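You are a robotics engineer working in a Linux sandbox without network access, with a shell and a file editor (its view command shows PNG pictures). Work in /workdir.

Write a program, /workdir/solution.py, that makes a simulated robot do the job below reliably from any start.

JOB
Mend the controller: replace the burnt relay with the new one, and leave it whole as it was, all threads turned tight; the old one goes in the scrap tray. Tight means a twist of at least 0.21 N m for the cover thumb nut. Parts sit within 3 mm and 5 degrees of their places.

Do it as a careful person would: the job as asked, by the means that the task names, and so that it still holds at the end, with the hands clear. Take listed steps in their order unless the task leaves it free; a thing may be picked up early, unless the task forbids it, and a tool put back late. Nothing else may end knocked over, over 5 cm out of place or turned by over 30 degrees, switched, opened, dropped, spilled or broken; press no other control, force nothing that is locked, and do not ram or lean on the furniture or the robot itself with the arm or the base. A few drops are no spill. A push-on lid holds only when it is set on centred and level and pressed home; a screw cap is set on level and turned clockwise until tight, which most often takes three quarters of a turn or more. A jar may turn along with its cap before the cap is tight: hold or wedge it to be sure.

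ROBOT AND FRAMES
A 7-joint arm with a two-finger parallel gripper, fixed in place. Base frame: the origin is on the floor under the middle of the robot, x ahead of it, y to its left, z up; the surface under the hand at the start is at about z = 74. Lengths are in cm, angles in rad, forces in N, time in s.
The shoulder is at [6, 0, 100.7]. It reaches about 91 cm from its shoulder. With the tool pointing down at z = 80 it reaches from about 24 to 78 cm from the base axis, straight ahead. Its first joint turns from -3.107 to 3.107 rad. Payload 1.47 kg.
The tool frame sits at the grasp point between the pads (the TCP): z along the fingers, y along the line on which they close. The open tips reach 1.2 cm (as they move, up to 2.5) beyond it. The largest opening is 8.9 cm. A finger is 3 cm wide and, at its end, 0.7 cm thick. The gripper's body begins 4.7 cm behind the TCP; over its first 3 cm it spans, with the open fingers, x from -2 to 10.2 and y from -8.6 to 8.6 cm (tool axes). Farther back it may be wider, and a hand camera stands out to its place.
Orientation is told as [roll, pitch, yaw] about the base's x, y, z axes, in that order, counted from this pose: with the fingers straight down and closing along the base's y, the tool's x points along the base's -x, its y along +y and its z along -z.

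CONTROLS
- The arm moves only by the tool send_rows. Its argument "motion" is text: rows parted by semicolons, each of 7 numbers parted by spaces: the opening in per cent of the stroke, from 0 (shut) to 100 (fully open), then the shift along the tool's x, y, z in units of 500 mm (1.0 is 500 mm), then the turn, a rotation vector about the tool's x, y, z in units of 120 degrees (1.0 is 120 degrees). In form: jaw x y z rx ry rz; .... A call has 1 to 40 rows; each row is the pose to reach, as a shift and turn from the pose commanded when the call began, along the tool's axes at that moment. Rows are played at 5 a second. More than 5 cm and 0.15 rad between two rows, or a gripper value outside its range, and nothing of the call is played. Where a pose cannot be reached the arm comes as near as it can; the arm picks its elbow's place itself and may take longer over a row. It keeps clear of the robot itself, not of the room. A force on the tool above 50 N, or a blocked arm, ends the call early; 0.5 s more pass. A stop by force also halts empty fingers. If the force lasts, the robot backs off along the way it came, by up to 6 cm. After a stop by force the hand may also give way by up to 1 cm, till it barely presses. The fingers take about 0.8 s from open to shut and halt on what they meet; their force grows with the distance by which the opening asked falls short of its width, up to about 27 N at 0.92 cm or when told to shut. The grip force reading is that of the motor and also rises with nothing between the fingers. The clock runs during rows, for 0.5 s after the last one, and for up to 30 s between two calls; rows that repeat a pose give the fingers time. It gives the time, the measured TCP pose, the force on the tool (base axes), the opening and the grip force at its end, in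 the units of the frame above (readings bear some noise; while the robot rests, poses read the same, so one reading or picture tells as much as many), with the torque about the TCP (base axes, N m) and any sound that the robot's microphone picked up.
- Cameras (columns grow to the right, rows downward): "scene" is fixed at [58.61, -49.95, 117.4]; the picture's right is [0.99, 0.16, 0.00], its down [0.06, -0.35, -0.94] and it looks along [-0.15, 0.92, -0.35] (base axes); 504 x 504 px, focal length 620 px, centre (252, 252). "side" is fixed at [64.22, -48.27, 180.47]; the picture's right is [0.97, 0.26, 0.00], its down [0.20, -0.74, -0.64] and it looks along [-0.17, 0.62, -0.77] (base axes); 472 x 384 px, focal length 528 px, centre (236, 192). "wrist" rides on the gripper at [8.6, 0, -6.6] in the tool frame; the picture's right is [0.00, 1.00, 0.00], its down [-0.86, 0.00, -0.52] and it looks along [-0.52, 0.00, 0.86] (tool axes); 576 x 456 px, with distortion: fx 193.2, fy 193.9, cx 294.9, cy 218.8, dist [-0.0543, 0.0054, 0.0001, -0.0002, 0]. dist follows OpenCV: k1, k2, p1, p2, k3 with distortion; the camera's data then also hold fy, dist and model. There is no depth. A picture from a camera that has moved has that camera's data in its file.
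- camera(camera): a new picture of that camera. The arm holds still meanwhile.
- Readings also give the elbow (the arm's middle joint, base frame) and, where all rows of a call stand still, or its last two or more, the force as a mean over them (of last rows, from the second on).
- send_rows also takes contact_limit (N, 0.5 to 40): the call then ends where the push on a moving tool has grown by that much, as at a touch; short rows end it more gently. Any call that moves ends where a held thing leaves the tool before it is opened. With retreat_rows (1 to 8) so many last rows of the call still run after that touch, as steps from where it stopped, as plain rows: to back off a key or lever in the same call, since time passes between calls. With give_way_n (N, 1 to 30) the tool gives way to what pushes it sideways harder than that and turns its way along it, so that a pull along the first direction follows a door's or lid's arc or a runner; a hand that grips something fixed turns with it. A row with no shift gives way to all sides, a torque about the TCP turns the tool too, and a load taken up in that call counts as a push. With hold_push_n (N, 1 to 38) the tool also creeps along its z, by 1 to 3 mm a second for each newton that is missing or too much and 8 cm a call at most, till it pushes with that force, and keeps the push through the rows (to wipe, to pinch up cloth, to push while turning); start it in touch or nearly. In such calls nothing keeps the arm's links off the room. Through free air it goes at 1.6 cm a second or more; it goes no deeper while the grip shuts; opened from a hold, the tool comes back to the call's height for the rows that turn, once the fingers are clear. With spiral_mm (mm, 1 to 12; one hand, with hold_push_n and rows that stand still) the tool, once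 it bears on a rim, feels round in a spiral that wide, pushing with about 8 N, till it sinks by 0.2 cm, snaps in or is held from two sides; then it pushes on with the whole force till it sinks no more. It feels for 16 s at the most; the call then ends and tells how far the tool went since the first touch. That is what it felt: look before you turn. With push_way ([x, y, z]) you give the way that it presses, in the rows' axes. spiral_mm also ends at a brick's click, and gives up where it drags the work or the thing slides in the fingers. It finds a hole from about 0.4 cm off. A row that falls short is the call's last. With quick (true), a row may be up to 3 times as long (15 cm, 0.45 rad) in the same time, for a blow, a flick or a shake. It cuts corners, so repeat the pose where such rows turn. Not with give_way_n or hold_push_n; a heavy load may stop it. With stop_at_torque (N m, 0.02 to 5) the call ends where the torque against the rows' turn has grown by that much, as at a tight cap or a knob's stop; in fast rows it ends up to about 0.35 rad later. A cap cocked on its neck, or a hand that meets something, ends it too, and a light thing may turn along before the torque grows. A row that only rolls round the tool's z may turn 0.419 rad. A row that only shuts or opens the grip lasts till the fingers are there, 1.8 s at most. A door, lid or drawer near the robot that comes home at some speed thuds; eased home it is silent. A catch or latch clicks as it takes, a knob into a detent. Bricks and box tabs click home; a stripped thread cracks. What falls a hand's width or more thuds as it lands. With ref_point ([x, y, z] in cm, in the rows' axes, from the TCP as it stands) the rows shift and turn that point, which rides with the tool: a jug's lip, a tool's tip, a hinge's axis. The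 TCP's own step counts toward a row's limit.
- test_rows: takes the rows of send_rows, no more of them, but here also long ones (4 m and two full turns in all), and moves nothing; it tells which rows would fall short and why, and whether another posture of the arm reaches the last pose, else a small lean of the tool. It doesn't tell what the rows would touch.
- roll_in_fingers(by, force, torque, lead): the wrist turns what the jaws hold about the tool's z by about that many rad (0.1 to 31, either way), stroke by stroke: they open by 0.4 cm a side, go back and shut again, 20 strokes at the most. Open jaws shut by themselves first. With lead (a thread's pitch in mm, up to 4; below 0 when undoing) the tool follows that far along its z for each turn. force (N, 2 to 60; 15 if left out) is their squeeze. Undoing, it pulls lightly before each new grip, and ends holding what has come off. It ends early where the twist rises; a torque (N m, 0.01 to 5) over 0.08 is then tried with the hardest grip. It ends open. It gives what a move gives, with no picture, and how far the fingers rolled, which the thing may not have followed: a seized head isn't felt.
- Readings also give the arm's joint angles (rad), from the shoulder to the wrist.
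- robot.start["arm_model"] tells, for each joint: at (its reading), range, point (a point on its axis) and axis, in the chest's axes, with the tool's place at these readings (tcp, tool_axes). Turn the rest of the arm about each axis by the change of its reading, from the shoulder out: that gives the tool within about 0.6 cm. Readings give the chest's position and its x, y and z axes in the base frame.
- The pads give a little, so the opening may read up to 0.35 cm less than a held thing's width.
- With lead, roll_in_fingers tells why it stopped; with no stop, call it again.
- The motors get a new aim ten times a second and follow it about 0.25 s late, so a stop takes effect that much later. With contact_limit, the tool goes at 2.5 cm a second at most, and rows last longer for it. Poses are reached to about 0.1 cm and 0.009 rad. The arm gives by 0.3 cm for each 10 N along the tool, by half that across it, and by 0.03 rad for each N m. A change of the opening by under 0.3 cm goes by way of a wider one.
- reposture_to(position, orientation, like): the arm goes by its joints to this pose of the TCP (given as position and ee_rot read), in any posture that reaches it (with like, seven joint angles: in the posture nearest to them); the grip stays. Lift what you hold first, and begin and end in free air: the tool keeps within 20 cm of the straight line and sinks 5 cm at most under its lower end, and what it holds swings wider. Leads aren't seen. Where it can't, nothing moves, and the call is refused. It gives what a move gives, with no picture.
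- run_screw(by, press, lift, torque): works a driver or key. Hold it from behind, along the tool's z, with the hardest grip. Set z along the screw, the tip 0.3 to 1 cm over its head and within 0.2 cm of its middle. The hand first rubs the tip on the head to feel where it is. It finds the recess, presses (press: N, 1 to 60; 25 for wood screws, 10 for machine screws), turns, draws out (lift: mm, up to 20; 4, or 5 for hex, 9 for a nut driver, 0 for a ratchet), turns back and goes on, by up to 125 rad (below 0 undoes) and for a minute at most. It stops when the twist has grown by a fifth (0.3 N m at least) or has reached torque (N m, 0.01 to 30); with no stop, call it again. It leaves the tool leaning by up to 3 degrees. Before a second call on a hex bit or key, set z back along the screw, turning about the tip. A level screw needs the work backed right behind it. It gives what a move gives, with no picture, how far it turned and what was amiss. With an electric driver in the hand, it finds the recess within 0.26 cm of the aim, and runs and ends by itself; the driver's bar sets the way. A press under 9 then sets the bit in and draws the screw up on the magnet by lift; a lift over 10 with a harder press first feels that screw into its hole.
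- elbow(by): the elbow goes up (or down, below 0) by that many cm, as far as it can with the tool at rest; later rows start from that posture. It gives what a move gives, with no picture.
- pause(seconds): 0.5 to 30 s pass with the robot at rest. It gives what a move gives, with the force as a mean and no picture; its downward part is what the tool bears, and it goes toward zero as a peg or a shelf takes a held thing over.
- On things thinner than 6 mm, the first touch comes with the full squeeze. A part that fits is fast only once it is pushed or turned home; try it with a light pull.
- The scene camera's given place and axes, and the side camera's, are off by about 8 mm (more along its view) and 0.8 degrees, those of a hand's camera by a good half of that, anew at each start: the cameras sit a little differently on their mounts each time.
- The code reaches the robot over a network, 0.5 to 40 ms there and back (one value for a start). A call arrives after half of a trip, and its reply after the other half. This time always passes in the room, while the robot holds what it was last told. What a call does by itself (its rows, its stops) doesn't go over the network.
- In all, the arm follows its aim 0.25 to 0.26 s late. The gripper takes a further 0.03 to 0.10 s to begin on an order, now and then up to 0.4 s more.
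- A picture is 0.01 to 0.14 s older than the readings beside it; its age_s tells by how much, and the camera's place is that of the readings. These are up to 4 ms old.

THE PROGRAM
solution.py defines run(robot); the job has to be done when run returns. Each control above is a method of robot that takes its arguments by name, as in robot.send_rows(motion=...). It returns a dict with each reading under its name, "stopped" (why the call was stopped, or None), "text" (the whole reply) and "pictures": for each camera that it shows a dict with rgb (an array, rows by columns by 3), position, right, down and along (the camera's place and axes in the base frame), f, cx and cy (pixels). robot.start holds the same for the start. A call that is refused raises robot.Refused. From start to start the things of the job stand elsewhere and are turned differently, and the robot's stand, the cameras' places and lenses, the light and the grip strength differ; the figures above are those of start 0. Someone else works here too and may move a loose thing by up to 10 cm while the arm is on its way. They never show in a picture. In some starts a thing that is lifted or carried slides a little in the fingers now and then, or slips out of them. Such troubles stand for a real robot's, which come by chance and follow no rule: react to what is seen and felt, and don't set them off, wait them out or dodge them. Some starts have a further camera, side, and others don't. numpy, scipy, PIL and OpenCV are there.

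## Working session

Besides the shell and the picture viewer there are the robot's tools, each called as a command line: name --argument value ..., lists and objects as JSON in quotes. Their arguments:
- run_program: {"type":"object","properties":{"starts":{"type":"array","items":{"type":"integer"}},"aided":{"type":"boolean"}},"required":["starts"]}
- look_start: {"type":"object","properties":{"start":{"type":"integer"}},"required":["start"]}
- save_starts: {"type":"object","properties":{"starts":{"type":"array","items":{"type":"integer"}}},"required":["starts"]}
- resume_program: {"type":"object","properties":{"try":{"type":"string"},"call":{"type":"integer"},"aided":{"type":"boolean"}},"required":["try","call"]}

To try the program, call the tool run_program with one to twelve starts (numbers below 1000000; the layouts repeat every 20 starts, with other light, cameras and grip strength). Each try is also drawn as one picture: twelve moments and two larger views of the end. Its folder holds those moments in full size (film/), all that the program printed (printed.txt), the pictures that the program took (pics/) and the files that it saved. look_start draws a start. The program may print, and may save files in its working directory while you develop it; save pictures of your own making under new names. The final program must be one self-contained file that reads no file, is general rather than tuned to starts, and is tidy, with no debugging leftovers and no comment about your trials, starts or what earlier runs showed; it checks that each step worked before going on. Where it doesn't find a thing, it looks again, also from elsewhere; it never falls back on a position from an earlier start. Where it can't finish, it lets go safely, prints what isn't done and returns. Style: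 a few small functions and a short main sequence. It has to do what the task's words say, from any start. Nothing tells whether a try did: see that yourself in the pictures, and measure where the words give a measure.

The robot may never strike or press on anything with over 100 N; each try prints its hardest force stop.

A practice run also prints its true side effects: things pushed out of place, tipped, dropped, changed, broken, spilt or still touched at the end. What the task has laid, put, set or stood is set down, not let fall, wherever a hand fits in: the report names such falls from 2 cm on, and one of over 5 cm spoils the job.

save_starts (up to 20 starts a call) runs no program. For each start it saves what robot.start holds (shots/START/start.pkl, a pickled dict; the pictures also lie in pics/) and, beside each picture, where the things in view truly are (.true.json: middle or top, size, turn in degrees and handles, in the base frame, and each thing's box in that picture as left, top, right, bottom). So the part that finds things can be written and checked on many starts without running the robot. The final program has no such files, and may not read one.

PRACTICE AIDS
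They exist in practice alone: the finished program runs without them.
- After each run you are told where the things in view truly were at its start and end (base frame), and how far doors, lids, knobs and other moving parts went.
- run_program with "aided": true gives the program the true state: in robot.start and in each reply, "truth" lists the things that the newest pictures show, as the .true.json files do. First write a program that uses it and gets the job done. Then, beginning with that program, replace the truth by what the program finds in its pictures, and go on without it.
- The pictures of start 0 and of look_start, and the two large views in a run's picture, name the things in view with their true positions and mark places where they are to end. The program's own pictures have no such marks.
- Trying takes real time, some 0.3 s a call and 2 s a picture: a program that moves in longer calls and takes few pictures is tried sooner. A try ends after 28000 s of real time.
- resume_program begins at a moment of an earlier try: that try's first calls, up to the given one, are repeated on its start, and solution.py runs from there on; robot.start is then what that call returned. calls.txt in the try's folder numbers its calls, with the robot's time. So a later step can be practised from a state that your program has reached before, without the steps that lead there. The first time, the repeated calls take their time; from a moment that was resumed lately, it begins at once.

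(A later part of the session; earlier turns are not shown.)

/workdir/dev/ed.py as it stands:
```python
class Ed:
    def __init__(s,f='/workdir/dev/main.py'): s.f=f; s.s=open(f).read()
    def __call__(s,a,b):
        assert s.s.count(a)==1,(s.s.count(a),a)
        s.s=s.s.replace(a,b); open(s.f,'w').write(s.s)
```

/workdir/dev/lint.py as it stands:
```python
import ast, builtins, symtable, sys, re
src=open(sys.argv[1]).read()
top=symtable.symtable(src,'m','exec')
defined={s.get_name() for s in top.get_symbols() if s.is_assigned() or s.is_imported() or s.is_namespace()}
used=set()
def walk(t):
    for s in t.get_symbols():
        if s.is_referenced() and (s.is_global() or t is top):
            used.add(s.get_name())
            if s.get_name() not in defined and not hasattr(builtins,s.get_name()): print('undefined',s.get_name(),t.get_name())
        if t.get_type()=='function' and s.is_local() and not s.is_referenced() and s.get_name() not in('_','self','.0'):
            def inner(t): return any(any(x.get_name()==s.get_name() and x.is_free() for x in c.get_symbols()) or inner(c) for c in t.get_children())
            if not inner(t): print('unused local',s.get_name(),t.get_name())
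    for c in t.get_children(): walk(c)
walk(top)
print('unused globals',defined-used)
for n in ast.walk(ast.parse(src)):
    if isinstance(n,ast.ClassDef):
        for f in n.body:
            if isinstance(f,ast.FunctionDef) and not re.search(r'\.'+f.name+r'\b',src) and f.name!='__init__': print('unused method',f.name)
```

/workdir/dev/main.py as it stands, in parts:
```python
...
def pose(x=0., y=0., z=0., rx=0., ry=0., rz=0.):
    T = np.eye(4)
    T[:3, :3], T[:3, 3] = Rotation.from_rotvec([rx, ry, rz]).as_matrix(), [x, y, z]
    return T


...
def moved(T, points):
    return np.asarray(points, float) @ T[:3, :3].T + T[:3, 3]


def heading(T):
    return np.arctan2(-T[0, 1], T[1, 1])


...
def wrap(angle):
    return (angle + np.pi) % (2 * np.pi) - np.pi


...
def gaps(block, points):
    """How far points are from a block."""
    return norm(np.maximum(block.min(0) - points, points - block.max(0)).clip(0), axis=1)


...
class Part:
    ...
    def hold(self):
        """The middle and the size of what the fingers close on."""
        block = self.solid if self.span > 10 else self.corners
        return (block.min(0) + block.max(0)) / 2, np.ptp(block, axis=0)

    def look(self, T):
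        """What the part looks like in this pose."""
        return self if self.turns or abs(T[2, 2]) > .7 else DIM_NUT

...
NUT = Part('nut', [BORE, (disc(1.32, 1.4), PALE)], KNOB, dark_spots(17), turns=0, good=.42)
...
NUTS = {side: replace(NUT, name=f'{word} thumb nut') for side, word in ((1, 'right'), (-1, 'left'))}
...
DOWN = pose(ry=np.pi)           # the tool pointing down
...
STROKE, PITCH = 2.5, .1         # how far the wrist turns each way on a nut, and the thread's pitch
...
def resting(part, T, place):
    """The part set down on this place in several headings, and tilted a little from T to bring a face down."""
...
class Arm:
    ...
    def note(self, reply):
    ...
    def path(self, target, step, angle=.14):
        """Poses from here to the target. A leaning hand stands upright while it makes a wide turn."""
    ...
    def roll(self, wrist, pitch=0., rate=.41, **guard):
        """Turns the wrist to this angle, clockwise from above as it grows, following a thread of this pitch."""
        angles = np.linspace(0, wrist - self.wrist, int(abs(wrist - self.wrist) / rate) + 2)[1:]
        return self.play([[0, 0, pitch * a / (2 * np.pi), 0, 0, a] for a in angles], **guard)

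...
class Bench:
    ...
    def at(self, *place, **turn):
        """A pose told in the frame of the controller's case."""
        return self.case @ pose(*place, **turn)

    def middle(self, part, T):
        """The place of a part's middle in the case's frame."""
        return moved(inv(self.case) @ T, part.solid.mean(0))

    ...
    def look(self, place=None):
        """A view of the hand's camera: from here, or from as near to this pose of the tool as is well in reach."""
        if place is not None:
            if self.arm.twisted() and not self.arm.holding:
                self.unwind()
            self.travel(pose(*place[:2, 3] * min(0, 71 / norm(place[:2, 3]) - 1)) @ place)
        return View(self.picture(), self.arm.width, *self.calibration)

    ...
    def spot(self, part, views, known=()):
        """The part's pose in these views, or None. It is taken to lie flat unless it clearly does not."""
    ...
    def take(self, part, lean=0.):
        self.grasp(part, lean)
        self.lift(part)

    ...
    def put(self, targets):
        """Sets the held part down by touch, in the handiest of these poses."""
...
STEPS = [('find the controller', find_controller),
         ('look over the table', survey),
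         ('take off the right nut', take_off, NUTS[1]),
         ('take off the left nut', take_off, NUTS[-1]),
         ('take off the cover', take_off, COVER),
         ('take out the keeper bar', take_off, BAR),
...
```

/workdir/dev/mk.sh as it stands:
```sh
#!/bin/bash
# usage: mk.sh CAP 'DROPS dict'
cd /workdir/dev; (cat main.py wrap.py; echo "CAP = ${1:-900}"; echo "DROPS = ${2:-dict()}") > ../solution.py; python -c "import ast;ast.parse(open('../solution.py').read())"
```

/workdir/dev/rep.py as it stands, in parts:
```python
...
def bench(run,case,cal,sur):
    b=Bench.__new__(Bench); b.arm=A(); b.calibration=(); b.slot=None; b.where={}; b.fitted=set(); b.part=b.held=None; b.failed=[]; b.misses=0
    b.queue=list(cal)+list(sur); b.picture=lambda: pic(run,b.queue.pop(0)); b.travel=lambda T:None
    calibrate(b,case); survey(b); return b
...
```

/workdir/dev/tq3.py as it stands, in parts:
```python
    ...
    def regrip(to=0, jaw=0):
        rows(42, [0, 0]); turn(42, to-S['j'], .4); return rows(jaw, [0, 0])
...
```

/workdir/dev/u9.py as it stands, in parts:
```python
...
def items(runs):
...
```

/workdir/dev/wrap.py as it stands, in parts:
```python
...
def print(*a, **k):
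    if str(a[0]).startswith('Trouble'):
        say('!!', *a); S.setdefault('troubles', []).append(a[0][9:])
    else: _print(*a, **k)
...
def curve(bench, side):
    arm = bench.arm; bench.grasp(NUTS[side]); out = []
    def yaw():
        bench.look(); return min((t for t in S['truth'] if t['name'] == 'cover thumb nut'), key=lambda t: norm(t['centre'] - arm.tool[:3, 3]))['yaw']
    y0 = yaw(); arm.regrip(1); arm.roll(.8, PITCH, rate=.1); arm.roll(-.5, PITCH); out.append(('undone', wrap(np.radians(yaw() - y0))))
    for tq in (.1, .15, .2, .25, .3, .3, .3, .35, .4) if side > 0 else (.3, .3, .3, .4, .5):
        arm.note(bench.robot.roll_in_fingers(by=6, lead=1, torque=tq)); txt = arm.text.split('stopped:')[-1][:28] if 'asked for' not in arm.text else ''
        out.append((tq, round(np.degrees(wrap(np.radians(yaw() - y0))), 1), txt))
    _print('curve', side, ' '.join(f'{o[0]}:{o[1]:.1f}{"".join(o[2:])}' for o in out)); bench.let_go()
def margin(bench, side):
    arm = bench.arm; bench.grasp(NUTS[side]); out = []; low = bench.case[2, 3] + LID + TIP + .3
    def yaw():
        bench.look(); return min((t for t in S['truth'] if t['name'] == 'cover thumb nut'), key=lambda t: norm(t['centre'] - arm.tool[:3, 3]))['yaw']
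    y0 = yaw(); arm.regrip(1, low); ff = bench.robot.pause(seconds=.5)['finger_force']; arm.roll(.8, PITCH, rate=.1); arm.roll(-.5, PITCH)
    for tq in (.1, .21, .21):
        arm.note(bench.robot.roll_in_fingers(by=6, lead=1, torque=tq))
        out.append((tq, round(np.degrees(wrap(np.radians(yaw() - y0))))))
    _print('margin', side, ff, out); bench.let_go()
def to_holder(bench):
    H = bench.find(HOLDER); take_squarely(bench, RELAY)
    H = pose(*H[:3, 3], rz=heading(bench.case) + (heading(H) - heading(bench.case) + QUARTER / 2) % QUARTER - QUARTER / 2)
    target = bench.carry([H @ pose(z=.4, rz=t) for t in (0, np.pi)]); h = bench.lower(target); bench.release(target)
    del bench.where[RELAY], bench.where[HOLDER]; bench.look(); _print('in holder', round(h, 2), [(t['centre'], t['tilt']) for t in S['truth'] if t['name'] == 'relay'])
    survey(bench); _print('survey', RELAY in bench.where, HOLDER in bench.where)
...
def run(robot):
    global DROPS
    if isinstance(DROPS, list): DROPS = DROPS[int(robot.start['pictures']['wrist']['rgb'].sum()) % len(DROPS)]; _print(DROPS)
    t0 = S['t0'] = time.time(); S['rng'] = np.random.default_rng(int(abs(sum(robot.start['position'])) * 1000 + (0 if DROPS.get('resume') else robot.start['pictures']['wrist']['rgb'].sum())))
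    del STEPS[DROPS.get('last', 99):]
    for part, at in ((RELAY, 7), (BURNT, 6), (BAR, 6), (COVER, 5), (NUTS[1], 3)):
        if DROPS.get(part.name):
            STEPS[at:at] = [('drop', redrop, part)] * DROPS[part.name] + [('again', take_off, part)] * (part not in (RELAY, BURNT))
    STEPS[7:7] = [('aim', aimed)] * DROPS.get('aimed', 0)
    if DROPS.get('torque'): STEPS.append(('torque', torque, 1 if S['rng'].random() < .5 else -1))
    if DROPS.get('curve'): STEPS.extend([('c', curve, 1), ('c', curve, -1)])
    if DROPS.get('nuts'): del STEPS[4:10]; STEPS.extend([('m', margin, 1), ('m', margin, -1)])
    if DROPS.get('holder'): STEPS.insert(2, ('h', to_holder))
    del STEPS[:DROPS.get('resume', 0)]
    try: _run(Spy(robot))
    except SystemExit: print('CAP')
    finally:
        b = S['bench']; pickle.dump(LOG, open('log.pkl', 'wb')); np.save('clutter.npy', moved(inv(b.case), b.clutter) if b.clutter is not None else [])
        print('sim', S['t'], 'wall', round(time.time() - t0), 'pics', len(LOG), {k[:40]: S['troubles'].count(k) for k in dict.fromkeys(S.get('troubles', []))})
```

View /workdir/dev/cs.png

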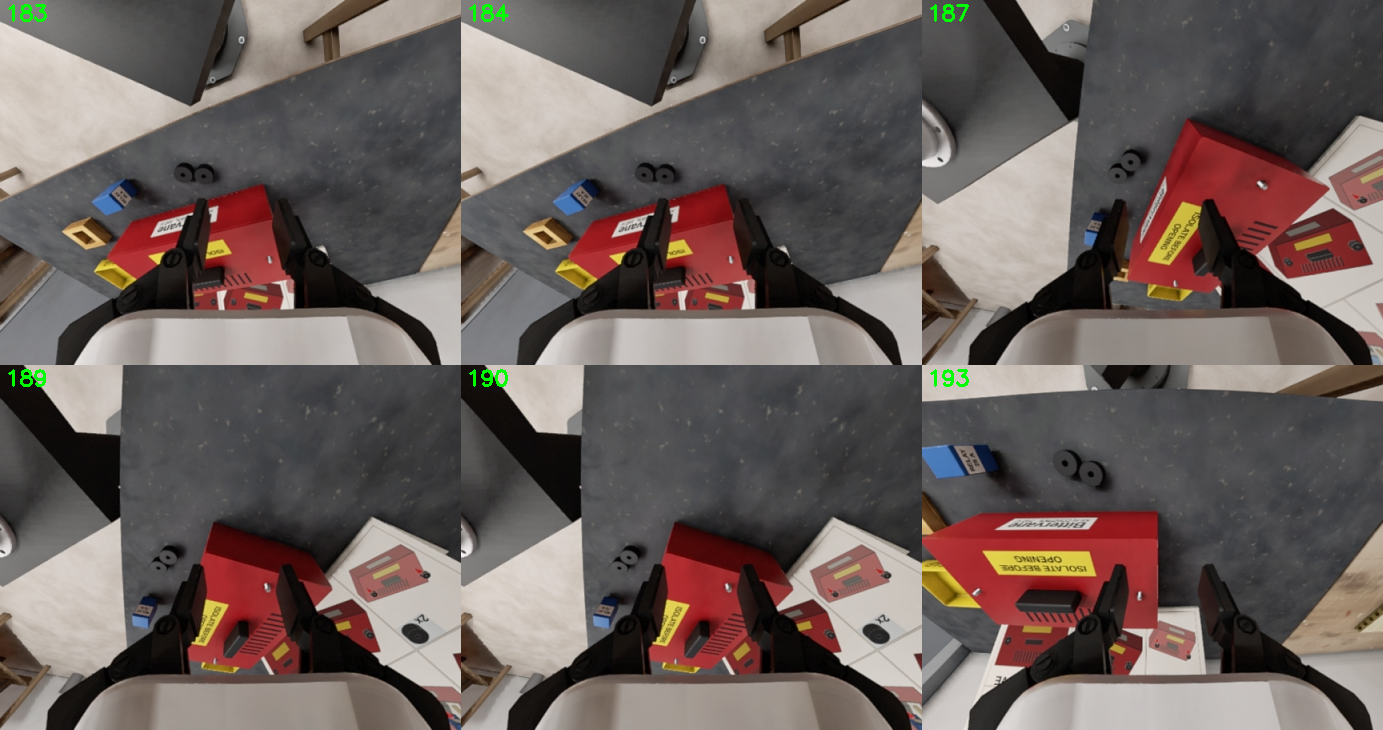

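```bash
cd /workdir/dev; export OMP_NUM_THREADS=1; cat > rep129.py <<'E'
from rep import *
import glob
run='041_start129'
L=sorted(int(os.path.basename(f).split('_')[0]) for f in glob.glob(f'/workdir/runs/{run}/pics/*_wrist.png'))
print(L[:20])
b=bench(run,pose(37.2,31.8,74,rz=-np.pi/4),L[2:7],L[7:10])
b.fitted-=set(NUTS.values()); b.arm.width=4.4; b.queue=[L[15]]
T=b.spot(NUTS[1],[b.look()]); b.where[NUTS[1]]=T; print('right',T[:3,3],b.middle(NUT,T))
b.arm.width=5
for turn in (0,.78):
    b.where[NUTS[1]]=pose(*T[:3,3],rz=heading(b.case)+turn)
    out=[]
    for n in L[16:30]:
        b.queue=[n]; S=b.spot(NUTS[-1],[b.look()]); out.append(None if S is None else (moved(S,[0,0,.7]).round(1).tolist()))
    print(turn,out)
# the left nut is not on the table yet: nothing but the stud's nut may be found
b.arm.width=4.4; b.queue=[L[15]]; S=b.spot(NUTS[-1],[b.look()]); print('before',None if S is None else b.middle(NUT,S))
E
time python rep129.py
```

```text
[0, 5, 8, 10, 13, 15, 19, 23, 25, 28, 31, 34, 95, 106, 109, 112, 180, 183, 184, 187]
right [25.08 24.05 74.02] [ -3.09 -14.03   0.7 ]
0 [None, None, [24.5, 38.4, 75.4], [23.9, 27.6, 75.4], None, [24.2, 27.9, 75.4], [23.9, 27.5, 75.4], None, None, None, None, [50.0, 12.5, 75.4], None, [27.8, 11.1, 75.4]]
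0.78 [None, None, [24.5, 38.4, 75.4], [23.9, 27.6, 75.4], None, [24.2, 27.9, 75.4], [23.9, 27.5, 75.4], None, None, None, None, [50.0, 12.5, 75.4], None, [27.8, 11.1, 75.4]]
before [-10.75   0.01   8.4 ]
real	0m7.143s
user	0m6.903s
sys	0m0.159s
```

```bash
cd /workdir/dev; export OMP_NUM_THREADS=1; python - <<'E'
from ed import Ed
sub = Ed()
sub('''        if any(gaps(other.solid, [moved(inv(S) @ self.case, middle)])[0] < 1
               for other, S in self.where.items() if other in rivals):
            return False
''', '''        for other in rivals & set(self.where):
            point = moved(inv(self.where[other]) @ self.case, middle)
            if gaps(other.solid, [point])[0] < 1 if other.turns else norm(point - other.hold[0]) < 1.4:
                return False
''')
sub('''        """Runs a nut home, turns it hard even if the fingers slide on it, and tells whether it then bears 0.25 N m."""
        for by, torque in (20, .25), (1, .38), (.5, .25):
            self.regrip(0, lowest)
            self.note(self.robot.roll_in_fingers(by=by, lead=10 * PITCH, torque=torque))
        return 'twist' in self.text
''', '''        """Runs a nut home, and turns it hard even if the fingers slide on it; tells whether it bore 0.25 N m."""
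        def bears(torque, by):
            self.regrip(0, lowest)
            self.note(self.robot.roll_in_fingers(by=by, force=60, lead=10 * PITCH, torque=torque))
            return 'twist' in self.text
        home, hard = bears(.25, 12), bears(.38, 1.2)
        return home or hard
''')
E
time python rep129.py
```

```text
[0, 5, 8, 10, 13, 15, 19, 23, 25, 28, 31, 34, 95, 106, 109, 112, 180, 183, 184, 187]
right [25.08 24.05 74.02] [ -3.09 -14.03   0.7 ]
0 [[24.3, 26.2, 74.7], [24.3, 26.3, 74.7], [24.3, 26.3, 74.7], [24.3, 26.3, 74.7], [24.3, 26.3, 74.7], [24.3, 26.3, 74.7], [24.3, 26.3, 74.7], [24.3, 26.2, 74.7], [24.3, 26.2, 74.7], [24.4, 26.4, 74.7], [24.4, 26.3, 74.7], [24.4, 26.3, 74.7], [24.4, 26.3, 74.7], [27.8, 11.1, 75.4]]
0.78 [[24.3, 26.2, 74.7], [24.3, 26.3, 74.7], [24.3, 26.3, 74.7], [24.3, 26.3, 74.7], [24.3, 26.3, 74.7], [24.3, 26.3, 74.7], [24.3, 26.3, 74.7], [24.3, 26.2, 74.7], [24.3, 26.2, 74.7], [24.4, 26.4, 74.7], [24.4, 26.3, 74.7], [24.4, 26.3, 74.7], [24.4, 26.3, 74.7], [27.8, 11.1, 75.4]]
before [-10.75   0.01   8.4 ]
real	0m4.283s
user	0m4.202s
sys	0m0.079s
```

```bash
cd /workdir/dev; python - <<'E'
from ed import Ed
sub = Ed()
sub('''            if gaps(other.solid, [point])[0] < 1 if other.turns else norm(point - other.hold[0]) < 1.4:
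                return False
''', '''            room = gaps(other.solid, [point])[0] if other.turns else norm(point - other.hold[0]) - (.4 if flat else 1)
            if room < 1:
                return False
''')
E
cat > tq4.py <<'E'
import numpy as np
def run(robot):
    print(robot.start['text'].splitlines()[-3:])
    p = np.array(robot.start['position']); S = dict(j=robot.start['joint angles'][6])
    def yaw():
        r = robot.camera(camera='wrist')
        return min([t for t in r['truth'] if 'nut' in t['name']], key=lambda t: np.linalg.norm(np.array(t['centre']) - p))['yaw']
    def rows(jaw, angles, **k):
        r = robot.send_rows(motion='; '.join(f'{jaw} 0 0 0 0 0 {a/2.0944:.6f}' for a in angles), **k); S['j'] = r['joint angles'][6]; return r
    def turn(jaw, by, rate, **k):
        return rows(jaw, np.linspace(0, by, int(abs(by)/rate)+2)[1:], **k)
    def regrip(to=0, jaw=0):
        rows(42, [0, 0]); turn(42, to-S['j'], .4); return rows(jaw, [0, 0])
    print(yaw(), regrip()['finger_force'])
    for k in range(4):
        out = []
        for tq, by in (.25, 12), (.38, 1.2):
            regrip(.13 * k)
            r = robot.roll_in_fingers(by=by, force=60, lead=1, torque=tq); S['j'] = r['joint angles'][6]
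            out.append(r['text'].split('fingers rolled:')[1].replace('\n', ' ')[:45])
        print(out, yaw(), r['position'])
E
cp tq4.py ../solution.py; OMP_NUM_THREADS=1 python rep129.py | cut -c1-200
```

```text
[0, 5, 8, 10, 13, 15, 19, 23, 25, 28, 31, 34, 95, 106, 109, 112, 180, 183, 184, 187]
right [25.08 24.05 74.02] [ -3.09 -14.03   0.7 ]
0 [[24.3, 26.2, 74.7], [24.3, 26.3, 74.7], [24.3, 26.3, 74.7], [24.3, 26.3, 74.7], [24.3, 26.3, 74.7], [24.3, 26.3, 74.7], [24.3, 26.3, 74.7], [24.3, 26.2, 74.7], [24.3, 26.2, 74.7], [24.4, 26.4, 74.7
0.78 [[24.3, 26.2, 74.7], [24.3, 26.3, 74.7], [24.3, 26.3, 74.7], [24.3, 26.3, 74.7], [24.3, 26.3, 74.7], [24.3, 26.3, 74.7], [24.3, 26.3, 74.7], [24.3, 26.2, 74.7], [24.3, 26.2, 74.7], [24.4, 26.4, 7
before [-10.75   0.01   8.4 ]
```

resume_program --try "041_start126" --call 533 --aided true

```text
start 126: the program ran to its end; ended at 1069 s after 40 calls; force stops 0; side effects: none; picture: runs/042_start126/film.png
truly, at the start (base frame, cm): controller cover middle [44.3, 46.0, 82.7], turned -45.0 degrees; relay middle [64.2, 21.2, 76.5], turned -70.0 degrees; cover thumb nut middle [36.6, 53.6, 82.4], turned -45.0 degrees; cover thumb nut middle [51.9, 38.3, 82.4], turned -45.0 degrees; scrap tray top [66.2, 32.5, 74.4], turned -45.0 degrees; kiln controller middle [44.3, 46.0, 78.2], turned -45.0 degrees; spares holder middle [54.9, 23.3, 75.1], turned -45.0 degrees
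truly, at the end (base frame, cm): controller cover middle [44.2, 45.9, 82.7], turned -45.0 degrees; relay middle [44.2, 45.9, 77.8], turned -45.0 degrees; cover thumb nut middle [36.6, 53.5, 82.4], turned -178.0 degrees; cover thumb nut middle [51.9, 38.3, 82.4], turned -155.0 degrees; burnt relay middle [66.2, 32.6, 76.9], turned 0.0 degrees; scrap tray top [66.2, 32.5, 74.4], turned -45.0 degrees; kiln controller middle [44.2, 45.9, 78.2], turned -45.0 degrees; leaflet middle [56.3, 68.5, 87.3], turned -57.0 degrees; spares holder middle [54.9, 23.3, 75.1], turned -45.0 degrees; scrap tray middle [66.2, 32.5, 75.5], turned -45.0 degrees
['chest axes: [[1.0, 0.0, 0.0], [0.0, 1.0, 0.0], [0.0, 0.0, 1.0]]', 'fingers rolled: 0.506', 'strokes: 1']
-157.0 23.4
[' 0.506 strokes: 2 stopped: the twist at the w', ' 1.204 strokes: 3'] -178.0 [36.59, 53.5, 84.26]
[' 0.017 strokes: 2 stopped: the twist at the w', ' 1.204 strokes: 2'] -178.0 [36.58, 53.51, 84.31]
[' 0.017 strokes: 2 stopped: the twist at the w', ' 0.663 strokes: 2 stopped: the twist at the w'] -178.0 [36.37, 53.48, 84.33]
[' 3.229 strokes: 4 stopped: the twist at the w', ' 1.204 strokes: 2'] -178.0 [36.51, 53.44, 84.37]
```

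```bash
cd /workdir/dev; grep -il crack ../runs/*/trace.txt | head; python - <<'E'
from ed import Ed
sub = Ed()
sub('''        """Runs a nut home, and turns it hard even if the fingers slide on it; tells whether it bore 0.25 N m."""
        def bears(torque, by):
            self.regrip(0, lowest)
            self.note(self.robot.roll_in_fingers(by=by, force=60, lead=10 * PITCH, torque=torque))
            return 'twist' in self.text
        home, hard = bears(.25, 12), bears(.38, 1.2)
        return home or hard
''', '''        """Runs a nut home and turns it on till the fingers slide on it; tells whether it then bears 0.25 N m."""
        def run_home():
            self.regrip(0, lowest)
            self.note(self.robot.roll_in_fingers(by=12, force=60, lead=10 * PITCH, torque=.25))
            return 'twist' in self.text

        run_home()
        self.regrip(0, lowest)
        self.roll(1.5, rate=.1)
        return run_home()
''')
w = Ed('/workdir/dev/wrap.py')
w('''    y0 = yaw(); arm.regrip(1, low); ff = bench.robot.pause(seconds=.5)['finger_force']; arm.roll(.8, PITCH, rate=.1); arm.roll(-.5, PITCH)
    for tq in (.1, .21, .21):
''', '''    y0 = yaw()
    for rate in (.4, .05, .4): arm.regrip(-1, low); arm.roll(.9, rate=rate)
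    out.append(('more', round(np.degrees(wrap(np.radians(yaw() - y0))))))
    arm.regrip(1, low); ff = bench.robot.pause(seconds=.5)['finger_force']; arm.roll(-1.2, PITCH)
    out.append(('undone', round(np.degrees(wrap(np.radians(yaw() - y0))))))
    for tq in (.1, .21, .21):
''')
w('''def to_holder(bench):''', '''def beside(bench):
    nut = NUTS[-1]; bench.take(nut); a = S['rng'].uniform(-.8, .8) + np.pi * S['rng'].integers(2)
    place = pose(*bench.where[NUTS[1]][:2, 3], bench.case[2, 3], rz=heading(bench.case) + a) @ pose(2.95)
    bench.put(resting(nut, DOWN @ bench.held, place)); bench.where[nut] = bench.at(-8, -10)
def to_holder(bench):''')
w('''del STEPS[4:10]; STEPS.extend''', '''STEPS[4:10] = [('b', beside), ('again', take_off, NUTS[-1])][:1 + S['rng'].integers(2)]; STEPS.extend''')
E
./mk.sh 2000 "dict(nuts=1)"; awk 'length>120' main.py
```

```text
(no output)
```

run_program --starts '[126,132,234,236,240,241,242,243,244,245]' --aided true

```text
start 126: the program ran to its end; ended at 857 s after 471 calls; force stops 0; side effects: none; picture: runs/043_start126/film.png
truly, at the start (base frame, cm): controller cover middle [44.3, 46.0, 82.7], turned -45.0 degrees; relay middle [64.2, 21.2, 76.5], turned -70.0 degrees; cover thumb nut middle [36.6, 53.6, 82.4], turned -45.0 degrees; cover thumb nut middle [51.9, 38.3, 82.4], turned -45.0 degrees; scrap tray top [66.2, 32.5, 74.4], turned -45.0 degrees; kiln controller middle [44.3, 46.0, 78.2], turned -45.0 degrees; spares holder middle [54.9, 23.3, 75.1], turned -45.0 degrees
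truly, at the end (base frame, cm): controller cover middle [44.1, 45.9, 82.7], turned -45.0 degrees; relay middle [64.2, 21.2, 76.5], turned -70.0 degrees; cover thumb nut middle [36.5, 53.6, 82.4], turned -152.0 degrees; cover thumb nut middle [51.7, 38.3, 82.4], turned -157.0 degrees; scrap tray top [66.2, 32.5, 74.4], turned -45.0 degrees; kiln controller middle [44.1, 45.9, 78.2], turned -45.0 degrees; leaflet middle [56.3, 68.5, 87.3], turned -57.0 degrees; spares holder middle [54.9, 23.3, 75.1], turned -45.0 degrees; scrap tray middle [66.2, 32.5, 75.5], turned -45.0 degrees
margin 1 24.2 [('more', -21), ('undone', 10), (0.1, 3), (0.21, -9), (0.21, -14)]
margin -1 24.1 [('more', -8), ('undone', -5), (0.1, -5), (0.21, -6), (0.21, -6)]
The controller is mended.
sim 857.3 wall 1108 pics 61 {}

start 132: the program ran to its end; ended at 848 s after 464 calls; force stops 0; side effects: none; picture: runs/043_start132/film.png
truly, at the start (base frame, cm): controller cover middle [44.3, 31.8, 82.7], turned -45.0 degrees; relay middle [42.2, 14.3, 76.5], turned -142.0 degrees; cover thumb nut middle [36.6, 39.5, 82.4], turned -45.0 degrees; cover thumb nut middle [51.9, 24.2, 82.4], turned -45.0 degrees; scrap tray top [66.2, 18.4, 74.4], turned -45.0 degrees; spares holder middle [54.9, 9.2, 75.1], turned -45.0 degrees; kiln controller middle [44.3, 31.8, 78.2], turned -45.0 degrees; scrap tray middle [66.2, 18.4, 75.5], turned -45.0 degrees
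truly, at the end (base frame, cm): controller cover middle [44.2, 31.8, 82.7], turned -45.0 degrees; relay middle [42.2, 14.3, 76.5], turned -142.0 degrees; cover thumb nut middle [51.8, 24.1, 82.4], turned 11.0 degrees; cover thumb nut middle [36.6, 39.5, 82.4], turned -127.0 degrees; scrap tray top [66.2, 18.4, 74.4], turned -45.0 degrees; kiln controller middle [44.2, 31.8, 78.2], turned -45.0 degrees; leaflet middle [65.4, 43.7, 87.3], turned -48.0 degrees; spares holder middle [54.9, 9.2, 75.1], turned -45.0 degrees; scrap tray middle [66.2, 18.4, 75.5], turned -45.0 degrees
margin 1 27.7 [('more', 0), ('undone', 105), (0.1, 8), (0.21, 6), (0.21, 4)]
margin -1 28.0 [('more', 0), ('undone', 122), (0.1, 16), (0.21, 10), (0.21, 8)]
The controller is mended.
sim 848.2 wall 1134 pics 60 {'something is in the way of the right thu': 1}

start 234: the program ran to its end; ended at 838 s after 453 calls; force stops 0; side effects: none; picture: runs/043_start234/film.png
truly, at the start (base frame, cm): controller cover middle [37.2, 31.8, 82.7], turned -45.0 degrees; relay middle [40.0, 6.8, 76.5], turned -179.0 degrees; cover thumb nut middle [29.6, 39.5, 82.4], turned -45.0 degrees; cover thumb nut middle [44.8, 24.2, 82.4], turned -45.0 degrees; scrap tray top [59.1, 18.4, 74.4], turned -45.0 degrees; kiln controller middle [37.2, 31.8, 78.2], turned -45.0 degrees; leaflet middle [49.3, 53.7, 87.3], turned -57.0 degrees
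truly, at the end (base frame, cm): controller cover middle [37.2, 31.8, 82.7], turned -45.0 degrees; relay middle [40.0, 6.8, 76.5], turned -179.0 degrees; cover thumb nut middle [29.5, 39.3, 82.4], turned 9.0 degrees; cover thumb nut middle [44.8, 24.0, 82.4], turned 11.0 degrees; scrap tray top [59.1, 18.4, 74.4], turned -45.0 degrees; kiln controller middle [37.2, 31.7, 78.2], turned -45.0 degrees; leaflet middle [49.3, 53.7, 87.3], turned -57.0 degrees; spares holder middle [47.8, 9.2, 75.1], turned -45.0 degrees; scrap tray middle [59.1, 18.4, 75.5], turned -45.0 degrees
margin 1 21.1 [('more', -1), ('undone', 45), (0.1, 16), (0.21, 7), (0.21, 4)]
margin -1 21.0 [('more', -3), ('undone', 46), (0.1, 15), (0.21, 3), (0.21, 2)]
The controller is mended.
sim 837.8 wall 1147 pics 60 {'something is in the way of the right thu': 1}

start 236: the program ran to its end; ended at 970 s after 537 calls; force stops 0; side effects: none; picture: runs/043_start236/film.png
truly, at the start (base frame, cm): controller cover middle [37.2, 31.8, 82.7], turned -45.0 degrees; relay middle [66.7, 10.2, 76.5], turned 111.0 degrees; cover thumb nut middle [29.6, 39.5, 82.4], turned -45.0 degrees; cover thumb nut middle [44.8, 24.2, 82.4], turned -45.0 degrees; scrap tray top [59.1, 18.4, 74.4], turned -45.0 degrees; kiln controller middle [37.2, 31.8, 78.2], turned -45.0 degrees; leaflet middle [59.5, 42.4, 87.3], turned -44.0 degrees
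truly, at the end (base frame, cm): controller cover middle [37.2, 31.8, 82.7], turned -45.0 degrees; relay middle [66.7, 10.2, 76.5], turned 111.0 degrees; cover thumb nut middle [29.5, 39.4, 82.4], turned 124.0 degrees; cover thumb nut middle [44.7, 24.1, 82.4], turned 70.0 degrees; scrap tray top [59.1, 18.4, 74.4], turned -45.0 degrees; kiln controller middle [37.1, 31.8, 78.2], turned -45.0 degrees; leaflet middle [59.5, 42.4, 87.3], turned -44.0 degrees; spares holder middle [47.8, 9.2, 75.1], turned -45.0 degrees; scrap tray middle [59.1, 18.4, 75.5], turned -45.0 degrees
margin 1 27.2 [('more', 0), ('undone', 109), (0.1, 11), (0.21, 9), (0.21, 6)]
margin -1 27.7 [('more', 0), ('undone', 115), (0.1, 12), (0.21, 9), (0.21, 7)]
The controller is mended.
sim 970.2 wall 1204 pics 81 {'something is in the way of the right thu': 4, 'the fingers have no room round the right': 1}

start 240: the program ran to its end; ended at 1281 s after 745 calls; force stops 0; side effects: none; picture: runs/043_start240/film.png
truly, at the start (base frame, cm): controller cover middle [44.3, 38.9, 82.7], turned -45.0 degrees; relay middle [68.5, 7.8, 76.5], turned 57.0 degrees; cover thumb nut middle [36.6, 46.5, 82.4], turned -45.0 degrees; cover thumb nut middle [51.9, 31.3, 82.4], turned -45.0 degrees; scrap tray top [66.2, 25.5, 74.4], turned -45.0 degrees; kiln controller middle [44.3, 38.9, 78.2], turned -45.0 degrees; leaflet middle [56.8, 59.6, 87.3], turned -41.0 degrees; spares holder middle [54.9, 16.3, 75.1], turned -45.0 degrees
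truly, at the end (base frame, cm): controller cover middle [44.2, 38.9, 82.7], turned -45.0 degrees; relay middle [68.5, 7.8, 76.5], turned 57.0 degrees; cover thumb nut middle [51.9, 31.3, 82.4], turned -148.0 degrees; cover thumb nut middle [36.6, 46.5, 82.4], turned 83.0 degrees; scrap tray top [66.2, 25.5, 74.4], turned -45.0 degrees; kiln controller middle [44.2, 38.9, 78.2], turned -45.0 degrees; leaflet middle [56.8, 59.6, 87.3], turned -41.0 degrees; spares holder middle [54.9, 16.3, 75.1], turned -45.0 degrees; scrap tray middle [66.2, 25.5, 75.5], turned -45.0 degrees
margin 1 27.9 [('more', 0), ('undone', 121), (0.1, 17), (0.21, 9), (0.21, 6)]
margin -1 27.6 [('more', -2), ('undone', 110), (0.1, 34), (0.21, 27), (0.21, 24)]
The controller is mended.
sim 1280.8 wall 1427 pics 124 {'something is in the way of the right thu': 11, 'the fingers have no room round the right': 2}

start 241: the program ran to its end; ended at 1080 s after 612 calls; force stops 0; side effects: none; picture: runs/043_start241/film.png
truly, at the start (base frame, cm): controller cover middle [40.7, 35.4, 82.7], turned -45.0 degrees; relay middle [60.5, 4.7, 76.5], turned -7.0 degrees; cover thumb nut middle [33.1, 43.0, 82.4], turned -45.0 degrees; cover thumb nut middle [48.4, 27.7, 82.4], turned -45.0 degrees; scrap tray top [62.6, 21.9, 74.4], turned -45.0 degrees; spares holder middle [51.3, 12.7, 75.1], turned -45.0 degrees; kiln controller middle [40.7, 35.4, 78.2], turned -45.0 degrees; scrap tray middle [62.6, 21.9, 75.5], turned -45.0 degrees; leaflet middle [62.7, 47.9, 87.3], turned -41.0 degrees
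truly, at the end (base frame, cm): controller cover middle [40.7, 35.4, 82.7], turned -45.0 degrees; relay middle [60.5, 4.7, 76.5], turned -7.0 degrees; cover thumb nut middle [33.1, 43.0, 82.4], turned -7.0 degrees; cover thumb nut middle [48.3, 27.7, 82.4], turned 91.0 degrees; scrap tray top [62.6, 21.9, 74.4], turned -45.0 degrees; kiln controller middle [40.7, 35.3, 78.2], turned -45.0 degrees; leaflet middle [62.7, 47.9, 87.3], turned -41.0 degrees; spares holder middle [51.3, 12.7, 75.1], turned -45.0 degrees; scrap tray middle [62.6, 21.9, 75.5], turned -45.0 degrees
margin 1 27.4 [('more', -1), ('undone', 124), (0.1, 16), (0.21, 9), (0.21, 8)]
margin -1 27.6 [('more', -1), ('undone', 100), (0.1, 16), (0.21, 10), (0.21, 9)]
The controller is mended.
sim 1079.5 wall 1329 pics 98 {'something is in the way of the right thu': 6, 'the fingers have no room round the right': 1}

start 242: the program ran to its end; ended at 1380 s after 783 calls; force stops 0; side effects: none; picture: runs/043_start242/film.png
truly, at the start (base frame, cm): controller cover middle [37.2, 38.9, 82.7], turned -45.0 degrees; relay middle [36.6, 18.9, 76.5], turned 129.0 degrees; cover thumb nut middle [29.6, 46.5, 82.4], turned -45.0 degrees; cover thumb nut middle [44.8, 31.3, 82.4], turned -45.0 degrees; scrap tray top [59.1, 25.5, 74.4], turned -45.0 degrees; kiln controller middle [37.2, 38.9, 78.2], turned -45.0 degrees; leaflet middle [45.7, 65.8, 87.3], turned -41.0 degrees; spares holder middle [47.8, 16.3, 75.1], turned -45.0 degrees; scrap tray middle [59.1, 25.5, 75.5], turned -45.0 degrees
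truly, at the end (base frame, cm): controller cover middle [37.2, 38.7, 82.7], turned -46.0 degrees; relay middle [36.6, 18.9, 76.5], turned 129.0 degrees; cover thumb nut middle [44.7, 31.0, 82.4], turned -125.0 degrees; cover thumb nut middle [29.6, 46.5, 82.4], turned 163.0 degrees; scrap tray top [59.1, 25.5, 74.4], turned -45.0 degrees; kiln controller middle [37.1, 38.7, 78.2], turned -46.0 degrees; leaflet middle [45.7, 65.8, 87.3], turned -41.0 degrees; spares holder middle [47.8, 16.3, 75.1], turned -45.0 degrees; scrap tray middle [59.1, 25.5, 75.5], turned -45.0 degrees
margin 1 27.2 [('more', -5), ('undone', -1), (0.1, -1), (0.21, -1), (0.21, -1)]
margin -1 26.9 [('more', 0), ('undone', 114), (0.1, 16), (0.21, 10), (0.21, 8)]
The controller is mended.
sim 1380.1 wall 1656 pics 129 {'something is in the way of the right thu': 8, 'the fingers have no room round the right': 2, 'the right thumb nut does not take the th': 1}

start 243: the program ran to its end; ended at 1019 s after 575 calls; force stops 0; side effects: none; picture: runs/043_start243/film.png
truly, at the start (base frame, cm): controller cover middle [37.2, 38.9, 82.7], turned -45.0 degrees; relay middle [46.8, 8.6, 76.5], turned 54.0 degrees; cover thumb nut middle [29.6, 46.5, 82.4], turned -45.0 degrees; cover thumb nut middle [44.8, 31.3, 82.4], turned -45.0 degrees; scrap tray top [59.1, 25.5, 74.4], turned -45.0 degrees; kiln controller middle [37.2, 38.9, 78.2], turned -45.0 degrees
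truly, at the end (base frame, cm): controller cover middle [37.2, 38.9, 82.7], turned -45.0 degrees; relay middle [46.8, 8.6, 76.5], turned 54.0 degrees; cover thumb nut middle [29.5, 46.5, 82.4], turned 167.0 degrees; cover thumb nut middle [44.8, 31.3, 82.4], turned 38.0 degrees; scrap tray top [59.1, 25.5, 74.4], turned -45.0 degrees; kiln controller middle [37.1, 38.9, 78.2], turned -45.0 degrees; leaflet middle [48.9, 59.1, 87.3], turned -53.0 degrees; spares holder middle [47.8, 16.3, 75.1], turned -45.0 degrees; scrap tray middle [59.1, 25.5, 75.5], turned -45.0 degrees
margin 1 20.5 [('more', -5), ('undone', -2), (0.1, -2), (0.21, -2), (0.21, -2)]
margin -1 20.7 [('more', -5), ('undone', 0), (0.1, 0), (0.21, 0), (0.21, 0)]
The controller is mended.
sim 1019.3 wall 1305 pics 85 {'something is in the way of the right thu': 5}

start 244: the program ran to its end; ended at 1011 s after 562 calls; force stops 0; side effects: none; picture: runs/043_start244/film.png
truly, at the start (base frame, cm): controller cover middle [40.7, 42.4, 82.7], turned -45.0 degrees; relay middle [41.7, 19.7, 76.5], turned 162.0 degrees; cover thumb nut middle [33.1, 50.1, 82.4], turned -45.0 degrees; cover thumb nut middle [48.4, 34.8, 82.4], turned -45.0 degrees; scrap tray top [62.6, 29.0, 74.4], turned -45.0 degrees
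truly, at the end (base frame, cm): controller cover middle [40.7, 42.5, 82.7], turned -45.0 degrees; relay middle [41.7, 19.7, 76.5], turned 162.0 degrees; cover thumb nut middle [33.1, 50.1, 82.4], turned 169.0 degrees; cover thumb nut middle [48.3, 34.7, 82.4], turned 179.0 degrees; scrap tray top [62.6, 29.0, 74.4], turned -45.0 degrees; kiln controller middle [40.7, 42.4, 78.2], turned -45.0 degrees; leaflet middle [66.2, 58.1, 87.3], turned -47.0 degrees; spares holder middle [51.3, 19.8, 75.1], turned -45.0 degrees; scrap tray middle [62.6, 29.0, 75.5], turned -45.0 degrees
margin 1 24.2 [('more', -5), ('undone', 0), (0.1, 0), (0.21, 0), (0.21, 0)]
margin -1 23.2 [('more', -6), ('undone', 0), (0.1, 1), (0.21, 0), (0.21, 0)]
The controller is mended.
sim 1011.4 wall 1224 pics 73 {'something is in the way of the left thum': 4, 'the fingers have no room round the left ': 1}

start 245: the program ran to its end; ended at 849 s after 465 calls; force stops 0; side effects: none; picture: runs/043_start245/film.png
truly, at the start (base frame, cm): controller cover middle [37.2, 38.9, 82.7], turned -45.0 degrees; relay middle [56.3, 8.5, 76.5], turned -8.0 degrees; cover thumb nut middle [29.6, 46.5, 82.4], turned -45.0 degrees; cover thumb nut middle [44.8, 31.3, 82.4], turned -45.0 degrees; scrap tray top [59.1, 25.5, 74.4], turned -45.0 degrees; kiln controller middle [37.2, 38.9, 78.2], turned -45.0 degrees; leaflet middle [60.0, 48.3, 87.3], turned -46.0 degrees; spares holder middle [47.8, 16.3, 75.1], turned -45.0 degrees; scrap tray middle [59.1, 25.5, 75.5], turned -45.0 degrees
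truly, at the end (base frame, cm): controller cover middle [37.2, 38.9, 82.7], turned -45.0 degrees; relay middle [56.3, 8.5, 76.5], turned -8.0 degrees; cover thumb nut middle [29.5, 46.5, 82.4], turned 122.0 degrees; cover thumb nut middle [44.7, 31.1, 82.4], turned 33.0 degrees; scrap tray top [59.1, 25.5, 74.4], turned -45.0 degrees; kiln controller middle [37.1, 38.8, 78.2], turned -45.0 degrees; leaflet middle [60.0, 48.3, 87.3], turned -46.0 degrees; spares holder middle [47.8, 16.3, 75.1], turned -45.0 degrees; scrap tray middle [59.1, 25.5, 75.5], turned -45.0 degrees
margin 1 22.0 [('more', -1), ('undone', 89), (0.1, 15), (0.21, 9), (0.21, 4)]
margin -1 21.7 [('more', -1), ('undone', 85), (0.1, 12), (0.21, 8), (0.21, 4)]
The controller is mended.
sim 849.4 wall 1129 pics 61 {}
```

```bash
cd /workdir; grep -il crack runs/043*/trace.txt; for s in 240 242 243; do echo == $s; grep -A400 "===== beside" runs/043_start$s/trace.txt | grep -m1 "release>let_go>fingers" | cut -c1-110;  grep -B1 -E "!! grasp" runs/043_start$s/trace.txt | grep -v "^--" | grep -v '!! grasp' | sed -E "s/ +[a-z_>]+grasp>move +\{'contact_limit': 4\}//; s/Mz.*//" | cut -c1-150; grep "\* find" runs/043_start$s/trace.txt | tail -n +4 | cut -c1-75 | uniq -f1 | head -8; done; grep -B14 "does not take" runs/043_start242/trace.txt | cut -c1-210 | tail -16
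```

```text
== 240
  286.4    put>release>let_go>fingers   [ -5.96 -14.41   3.84   0.    -0.     0.66] F [0.5, -0.1, -0.5] Mz -0.
  321.3 [ -6.03 -14.06   3.72   0.01  -0.     2.09] F [-0.6, -0.1, 0.6] 
  358.3 [ -6.33 -14.82   3.73   0.     0.     1.05] F [-0.1, -0.1, 0.2] 
  388.2 [ -6.29 -14.7    3.71   0.    -0.     1.05] F [0.7, 0.3, 0.3] 
  416.9 [ -6.26 -14.85   3.69  -0.01  -0.     1.04] F [0.3, -0.2, 1.1] 
  465.5 * drag True right thumb nut [ -5.86 -14.02   0.7 ] cpu 1.3
  498.8 [ -2.92 -13.69   3.69  -0.    -0.     1.92] F [0.0, 0.5, 0.8] 
  532.5 [ -3.45 -14.35   3.69  -0.    -0.01   0.87] F [-0.5, -0.4, 0.8] 
  560.8 [ -3.76 -14.47   3.71   0.    -0.     0.87] F [0.3, -0.2, 1.7] 
  616.2 [ -3.03 -13.68   4.88   0.     0.     1.92] F [0.2, -0.4, -0.4] 
  649.4 [ -3.93 -14.56   4.83  -0.    -0.     0.88] F [-0.1, -0.5, 1.2] 
  677.2 [ -4.01 -14.45   4.81   0.    -0.     0.87] F [-0.5, 0.0, 0.1] 
  713.6 [ -2.71 -14.55   4.32  -0.    -0.     2.27] F [-0.1, -0.5, -0.1] 
  760.1 * drag True right thumb nut [ -4.2  -14.27   0.7 ] cpu 1.5
  305.6 * find right thumb nut [ -5.88 -14.01   0.     0.     0.     2.74] 
  348.5 * find right thumb nut [ -5.85 -14.03   0.     0.     0.     2.66] 
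  380.6 * find right thumb nut [ -5.86 -14.01  -0.     0.     0.     1.09] 
  410.5 * find right thumb nut [ -5.85 -14.03   0.     0.     0.     1.06] 
  438.8 * find right thumb nut [ -5.86 -14.02   0.     0.     0.     1.07] 
  486.6 * find right thumb nut [ -2.92 -13.77   0.    -0.    -0.    -2.51] 
  526.2 * find right thumb nut [ -2.94 -13.81   0.     0.     0.     0.71] 
  554.5 * find right thumb nut [ -2.94 -13.81   0.     0.     0.     0.76] 
== 242
  284.1    put>release>let_go>fingers   [ -0.43 -12.7    3.96   0.01   0.01   0.7 ] F [-0.1, -1.5, 1.4] Mz 0.0
  310.4 [ -2.88 -13.96   3.8    0.     0.     1.04] F [0.7, 0.9, 1.0] 
  339.3 [ -2.3  -14.73   3.79   0.     0.01   2.27] F [-0.6, 0.2, -0.1] 
  374.4 [ -2.28 -14.67   3.79   0.     0.     2.27] F [-0.2, -0.4, 2.7] 
  409.4 [ -2.35 -14.73   3.84   0.     0.01   2.27] F [0.1, -0.1, -0.3] 
  456.9 * drag True right thumb nut [ -2.93 -14.05   0.7 ] cpu 1.8
  488.7 [ -0.09 -12.51   3.82   0.    -0.     1.4 ] F [-0.9, -0.9, 0.9] 
  519.6 [ -0.03 -12.56   3.79  -0.     0.     1.4 ] F [0.0, -0.7, 0.7] 
  555.7 [ -2.97 -10.8   10.08  -0.01   0.     2.44] F [-1.5, -1.3, 1.8] 
  590.1 [ -2.87 -11.65   3.78  -0.    -0.01   1.57] F [-0.4, 0.5, 2.5] 
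  633.4 * drag True right thumb nut [ -2.89 -10.81   0.7 ] cpu 0.8
  303.8 * find right thumb nut [ -2.87 -14.05   0.     0.     0.     0.98] 
  332.8 * find right thumb nut [ -2.91 -14.02   0.     0.     0.     0.94] 
  366.7 * find right thumb nut [ -2.87 -14.01   0.    -0.    -0.    -2.56] 
  401.7 * find right thumb nut [ -2.86 -14.     0.    -0.    -0.    -2.51] 
  436.6 * find right thumb nut [ -2.93 -14.05   0.    -0.    -0.    -2.49] 
  482.1 * find right thumb nut [ -0.1  -12.53   0.    -0.    -0.    -2.73] 
  513.0 * find right thumb nut [ -0.08 -12.53   0.     0.     0.     2.99] 
  550.5 * find right thumb nut [ -2.88 -10.81   0.    -0.    -0.    -2.77] 
== 243
  301.5    put>release>let_go>fingers   [ -6.07 -14.98   2.42  -0.01   0.     0.23] F [-4.7, -6.0, -0.7] Mz -0
  336.1 [ -5.96 -14.55   3.76  -0.    -0.     1.4 ] F [-0.2, -0.1, 1.4] 
  367.6 [ -5.38 -15.2    3.72  -0.    -0.     2.44] F [-1.6, 0.2, 2.4] 
  403.7 [ -5.53 -15.15   3.76  -0.    -0.     2.44] F [0.7, 0.6, 0.0] 
  470.5 [ -3.14 -14.31   4.7   -0.    -0.     1.05] F [-0.3, 0.1, 0.0] 
  499.2 [ -2.61 -14.66   4.35  -0.     0.     2.27] F [-0.6, -0.2, 0.8] 
  325.1 * find right thumb nut [ -6.13 -14.6    0.    -0.    -0.    -2.55] 
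  358.7 * find right thumb nut [ -6.1  -14.59   0.    -0.    -0.    -2.56] 
  394.8 * find right thumb nut [ -6.11 -14.59   0.    -0.    -0.    -2.5 ] 
  430.6 * find right thumb nut [ -6.13 -14.65  -0.     0.     0.     0.82] 
  464.1 * find right thumb nut [ -3.11 -14.12   0.    -0.    -0.    -2.62] 
  492.9 * find right thumb nut [ -3.25 -14.08   0.     0.     0.     1.61] 
  526.2 * find right thumb nut [ -3.95 -14.86   0.     0.     0.     2.88] 
  703.2 * find left thumb nut [ -1.22 -13.56   0.     0.     0.     2.69] E
  777.3    start_nut>roll  {'stop_at_torque': 0.12} [10.89 -0.7  10.53 -0.   -0.01  2.14] F [3.2, -6.9, 9.7] Mz -0.01 w 2.72 q [-0.43  0.15  0.79  2.36] 
  779.1    start_nut>comes_off>rise>move  {'contact_limit': 4} [10.43 -0.74 10.85 -0.01  0.    2.15] F [-0.4, 0.1, 0.1] Mz -0.03 w 2.72 q [-0.43  0.14  0.8   2.37] 
  780.7    start_nut>carry>travel>rise>move   [10.36 -0.79 15.12 -0.01  0.    2.15] F [0.4, 0.1, -0.4] Mz 0.0 w 2.72 q [-0.44  0.09  0.91  2.4 ] 
  784.8    start_nut>carry>travel>move   [10.9  -0.01 15.16  0.   -0.   -1.93] F [0.1, 0.1, -0.7] Mz -0.02 w 2.72 q [-0.27  0.06  0.92  0.21] 
  784.8    PIC 89 screw_on>start_nut>carry>has_slid>look
  784.8 * has_slid False right thumb nut held [ 0.01 -0.   -2.62 -0.    0.    0.36] ERR [ 0.08  0.14 -0.86] yaw -36.3 tilt 0/46 cpu 0.1
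  786.9    start_nut>roll   [10.85 -0.03 15.16 -0.    0.    0.78] F [0.1, -0.7, -1.1] Mz 0.02 w 2.72 q [-0.05  0.01  0.92 -2.47] 
  788.4    start_nut>lower>move  {'contact_limit': 4} [10.83 -0.02 13.88 -0.    0.    0.78] F [0.1, 0.5, 1.1] Mz 0.0 w 2.72 q [-0.05  0.01  0.88 -2.46] 
  791.7    start_nut>lower>rise>move  {'contact_limit': 3.5} [10.87 -0.04 10.96 -0.    0.    0.78] F [-0.9, 0.3, 0.5] Mz -0.02 w 2.69 q [-0.04  0.01  0.81 -2.46] ['stopped in row 14: the force on the tool chang
  791.7 * lower -0.06 cpu 0.0
  808.9    start_nut  {'hold_push_n': 4, 'spiral_mm': 3} [ 9.98 -1.1  10.23 -0.01  0.    0.74] F [1.0, -2.6, 4.7] Mz -0.03 w 2.69 q [-0.02  0.    0.78 -2.41] ['the tool went since the first touch: [-1.39, -0.13
  810.0    start_nut>rise>move   [ 9.94 -1.08 10.24 -0.01  0.    0.74] F [0.4, -2.9, 6.5] Mz -0.04 w 2.69 q [-0.02  0.    0.78 -2.41] 
  812.0    start_nut>roll  {'stop_at_torque': 0.12} [ 9.71 -0.6  10.28  0.    0.   -0.86] F [0.6, 1.9, 1.7] Mz -0.02 w 2.69 q [-0.15  0.05  0.77 -0.83] ['stopped in row 5: the torque grew by the amount asked; t
  813.8    start_nut>comes_off>rise>move  {'contact_limit': 4} [ 9.69 -0.67 11.04  0.    0.   -0.86] F [-0.4, 0.3, 0.5] Mz -0.01 w 2.69 q [-0.15  0.05  0.79 -0.83] 
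  813.8 !! Trouble: the right thumb nut does not take the thread
```

```bash
cd /workdir/dev; python - <<'E'
from ed import Ed
sub = Ed()
sub('''        run_home()
        self.regrip(0, lowest)
        self.roll(1.5, rate=.1)
        return run_home()
''', '''        run_home()
        for rate in (.4, .1, .4, .1):           # quick and slow strokes, each from a new grip
            self.regrip(-1, lowest)
            self.roll(.7, rate=rate)
        return run_home()
''')
E
cp main.py main_v11.py; cp main.py ../solution.py; awk 'length>120' main.py; python -c "import main"; python lint.py main.py | tail -3
```

```text
unused local view scrap
unused local spots scrap
unused globals {'run', 'NUT'}
```

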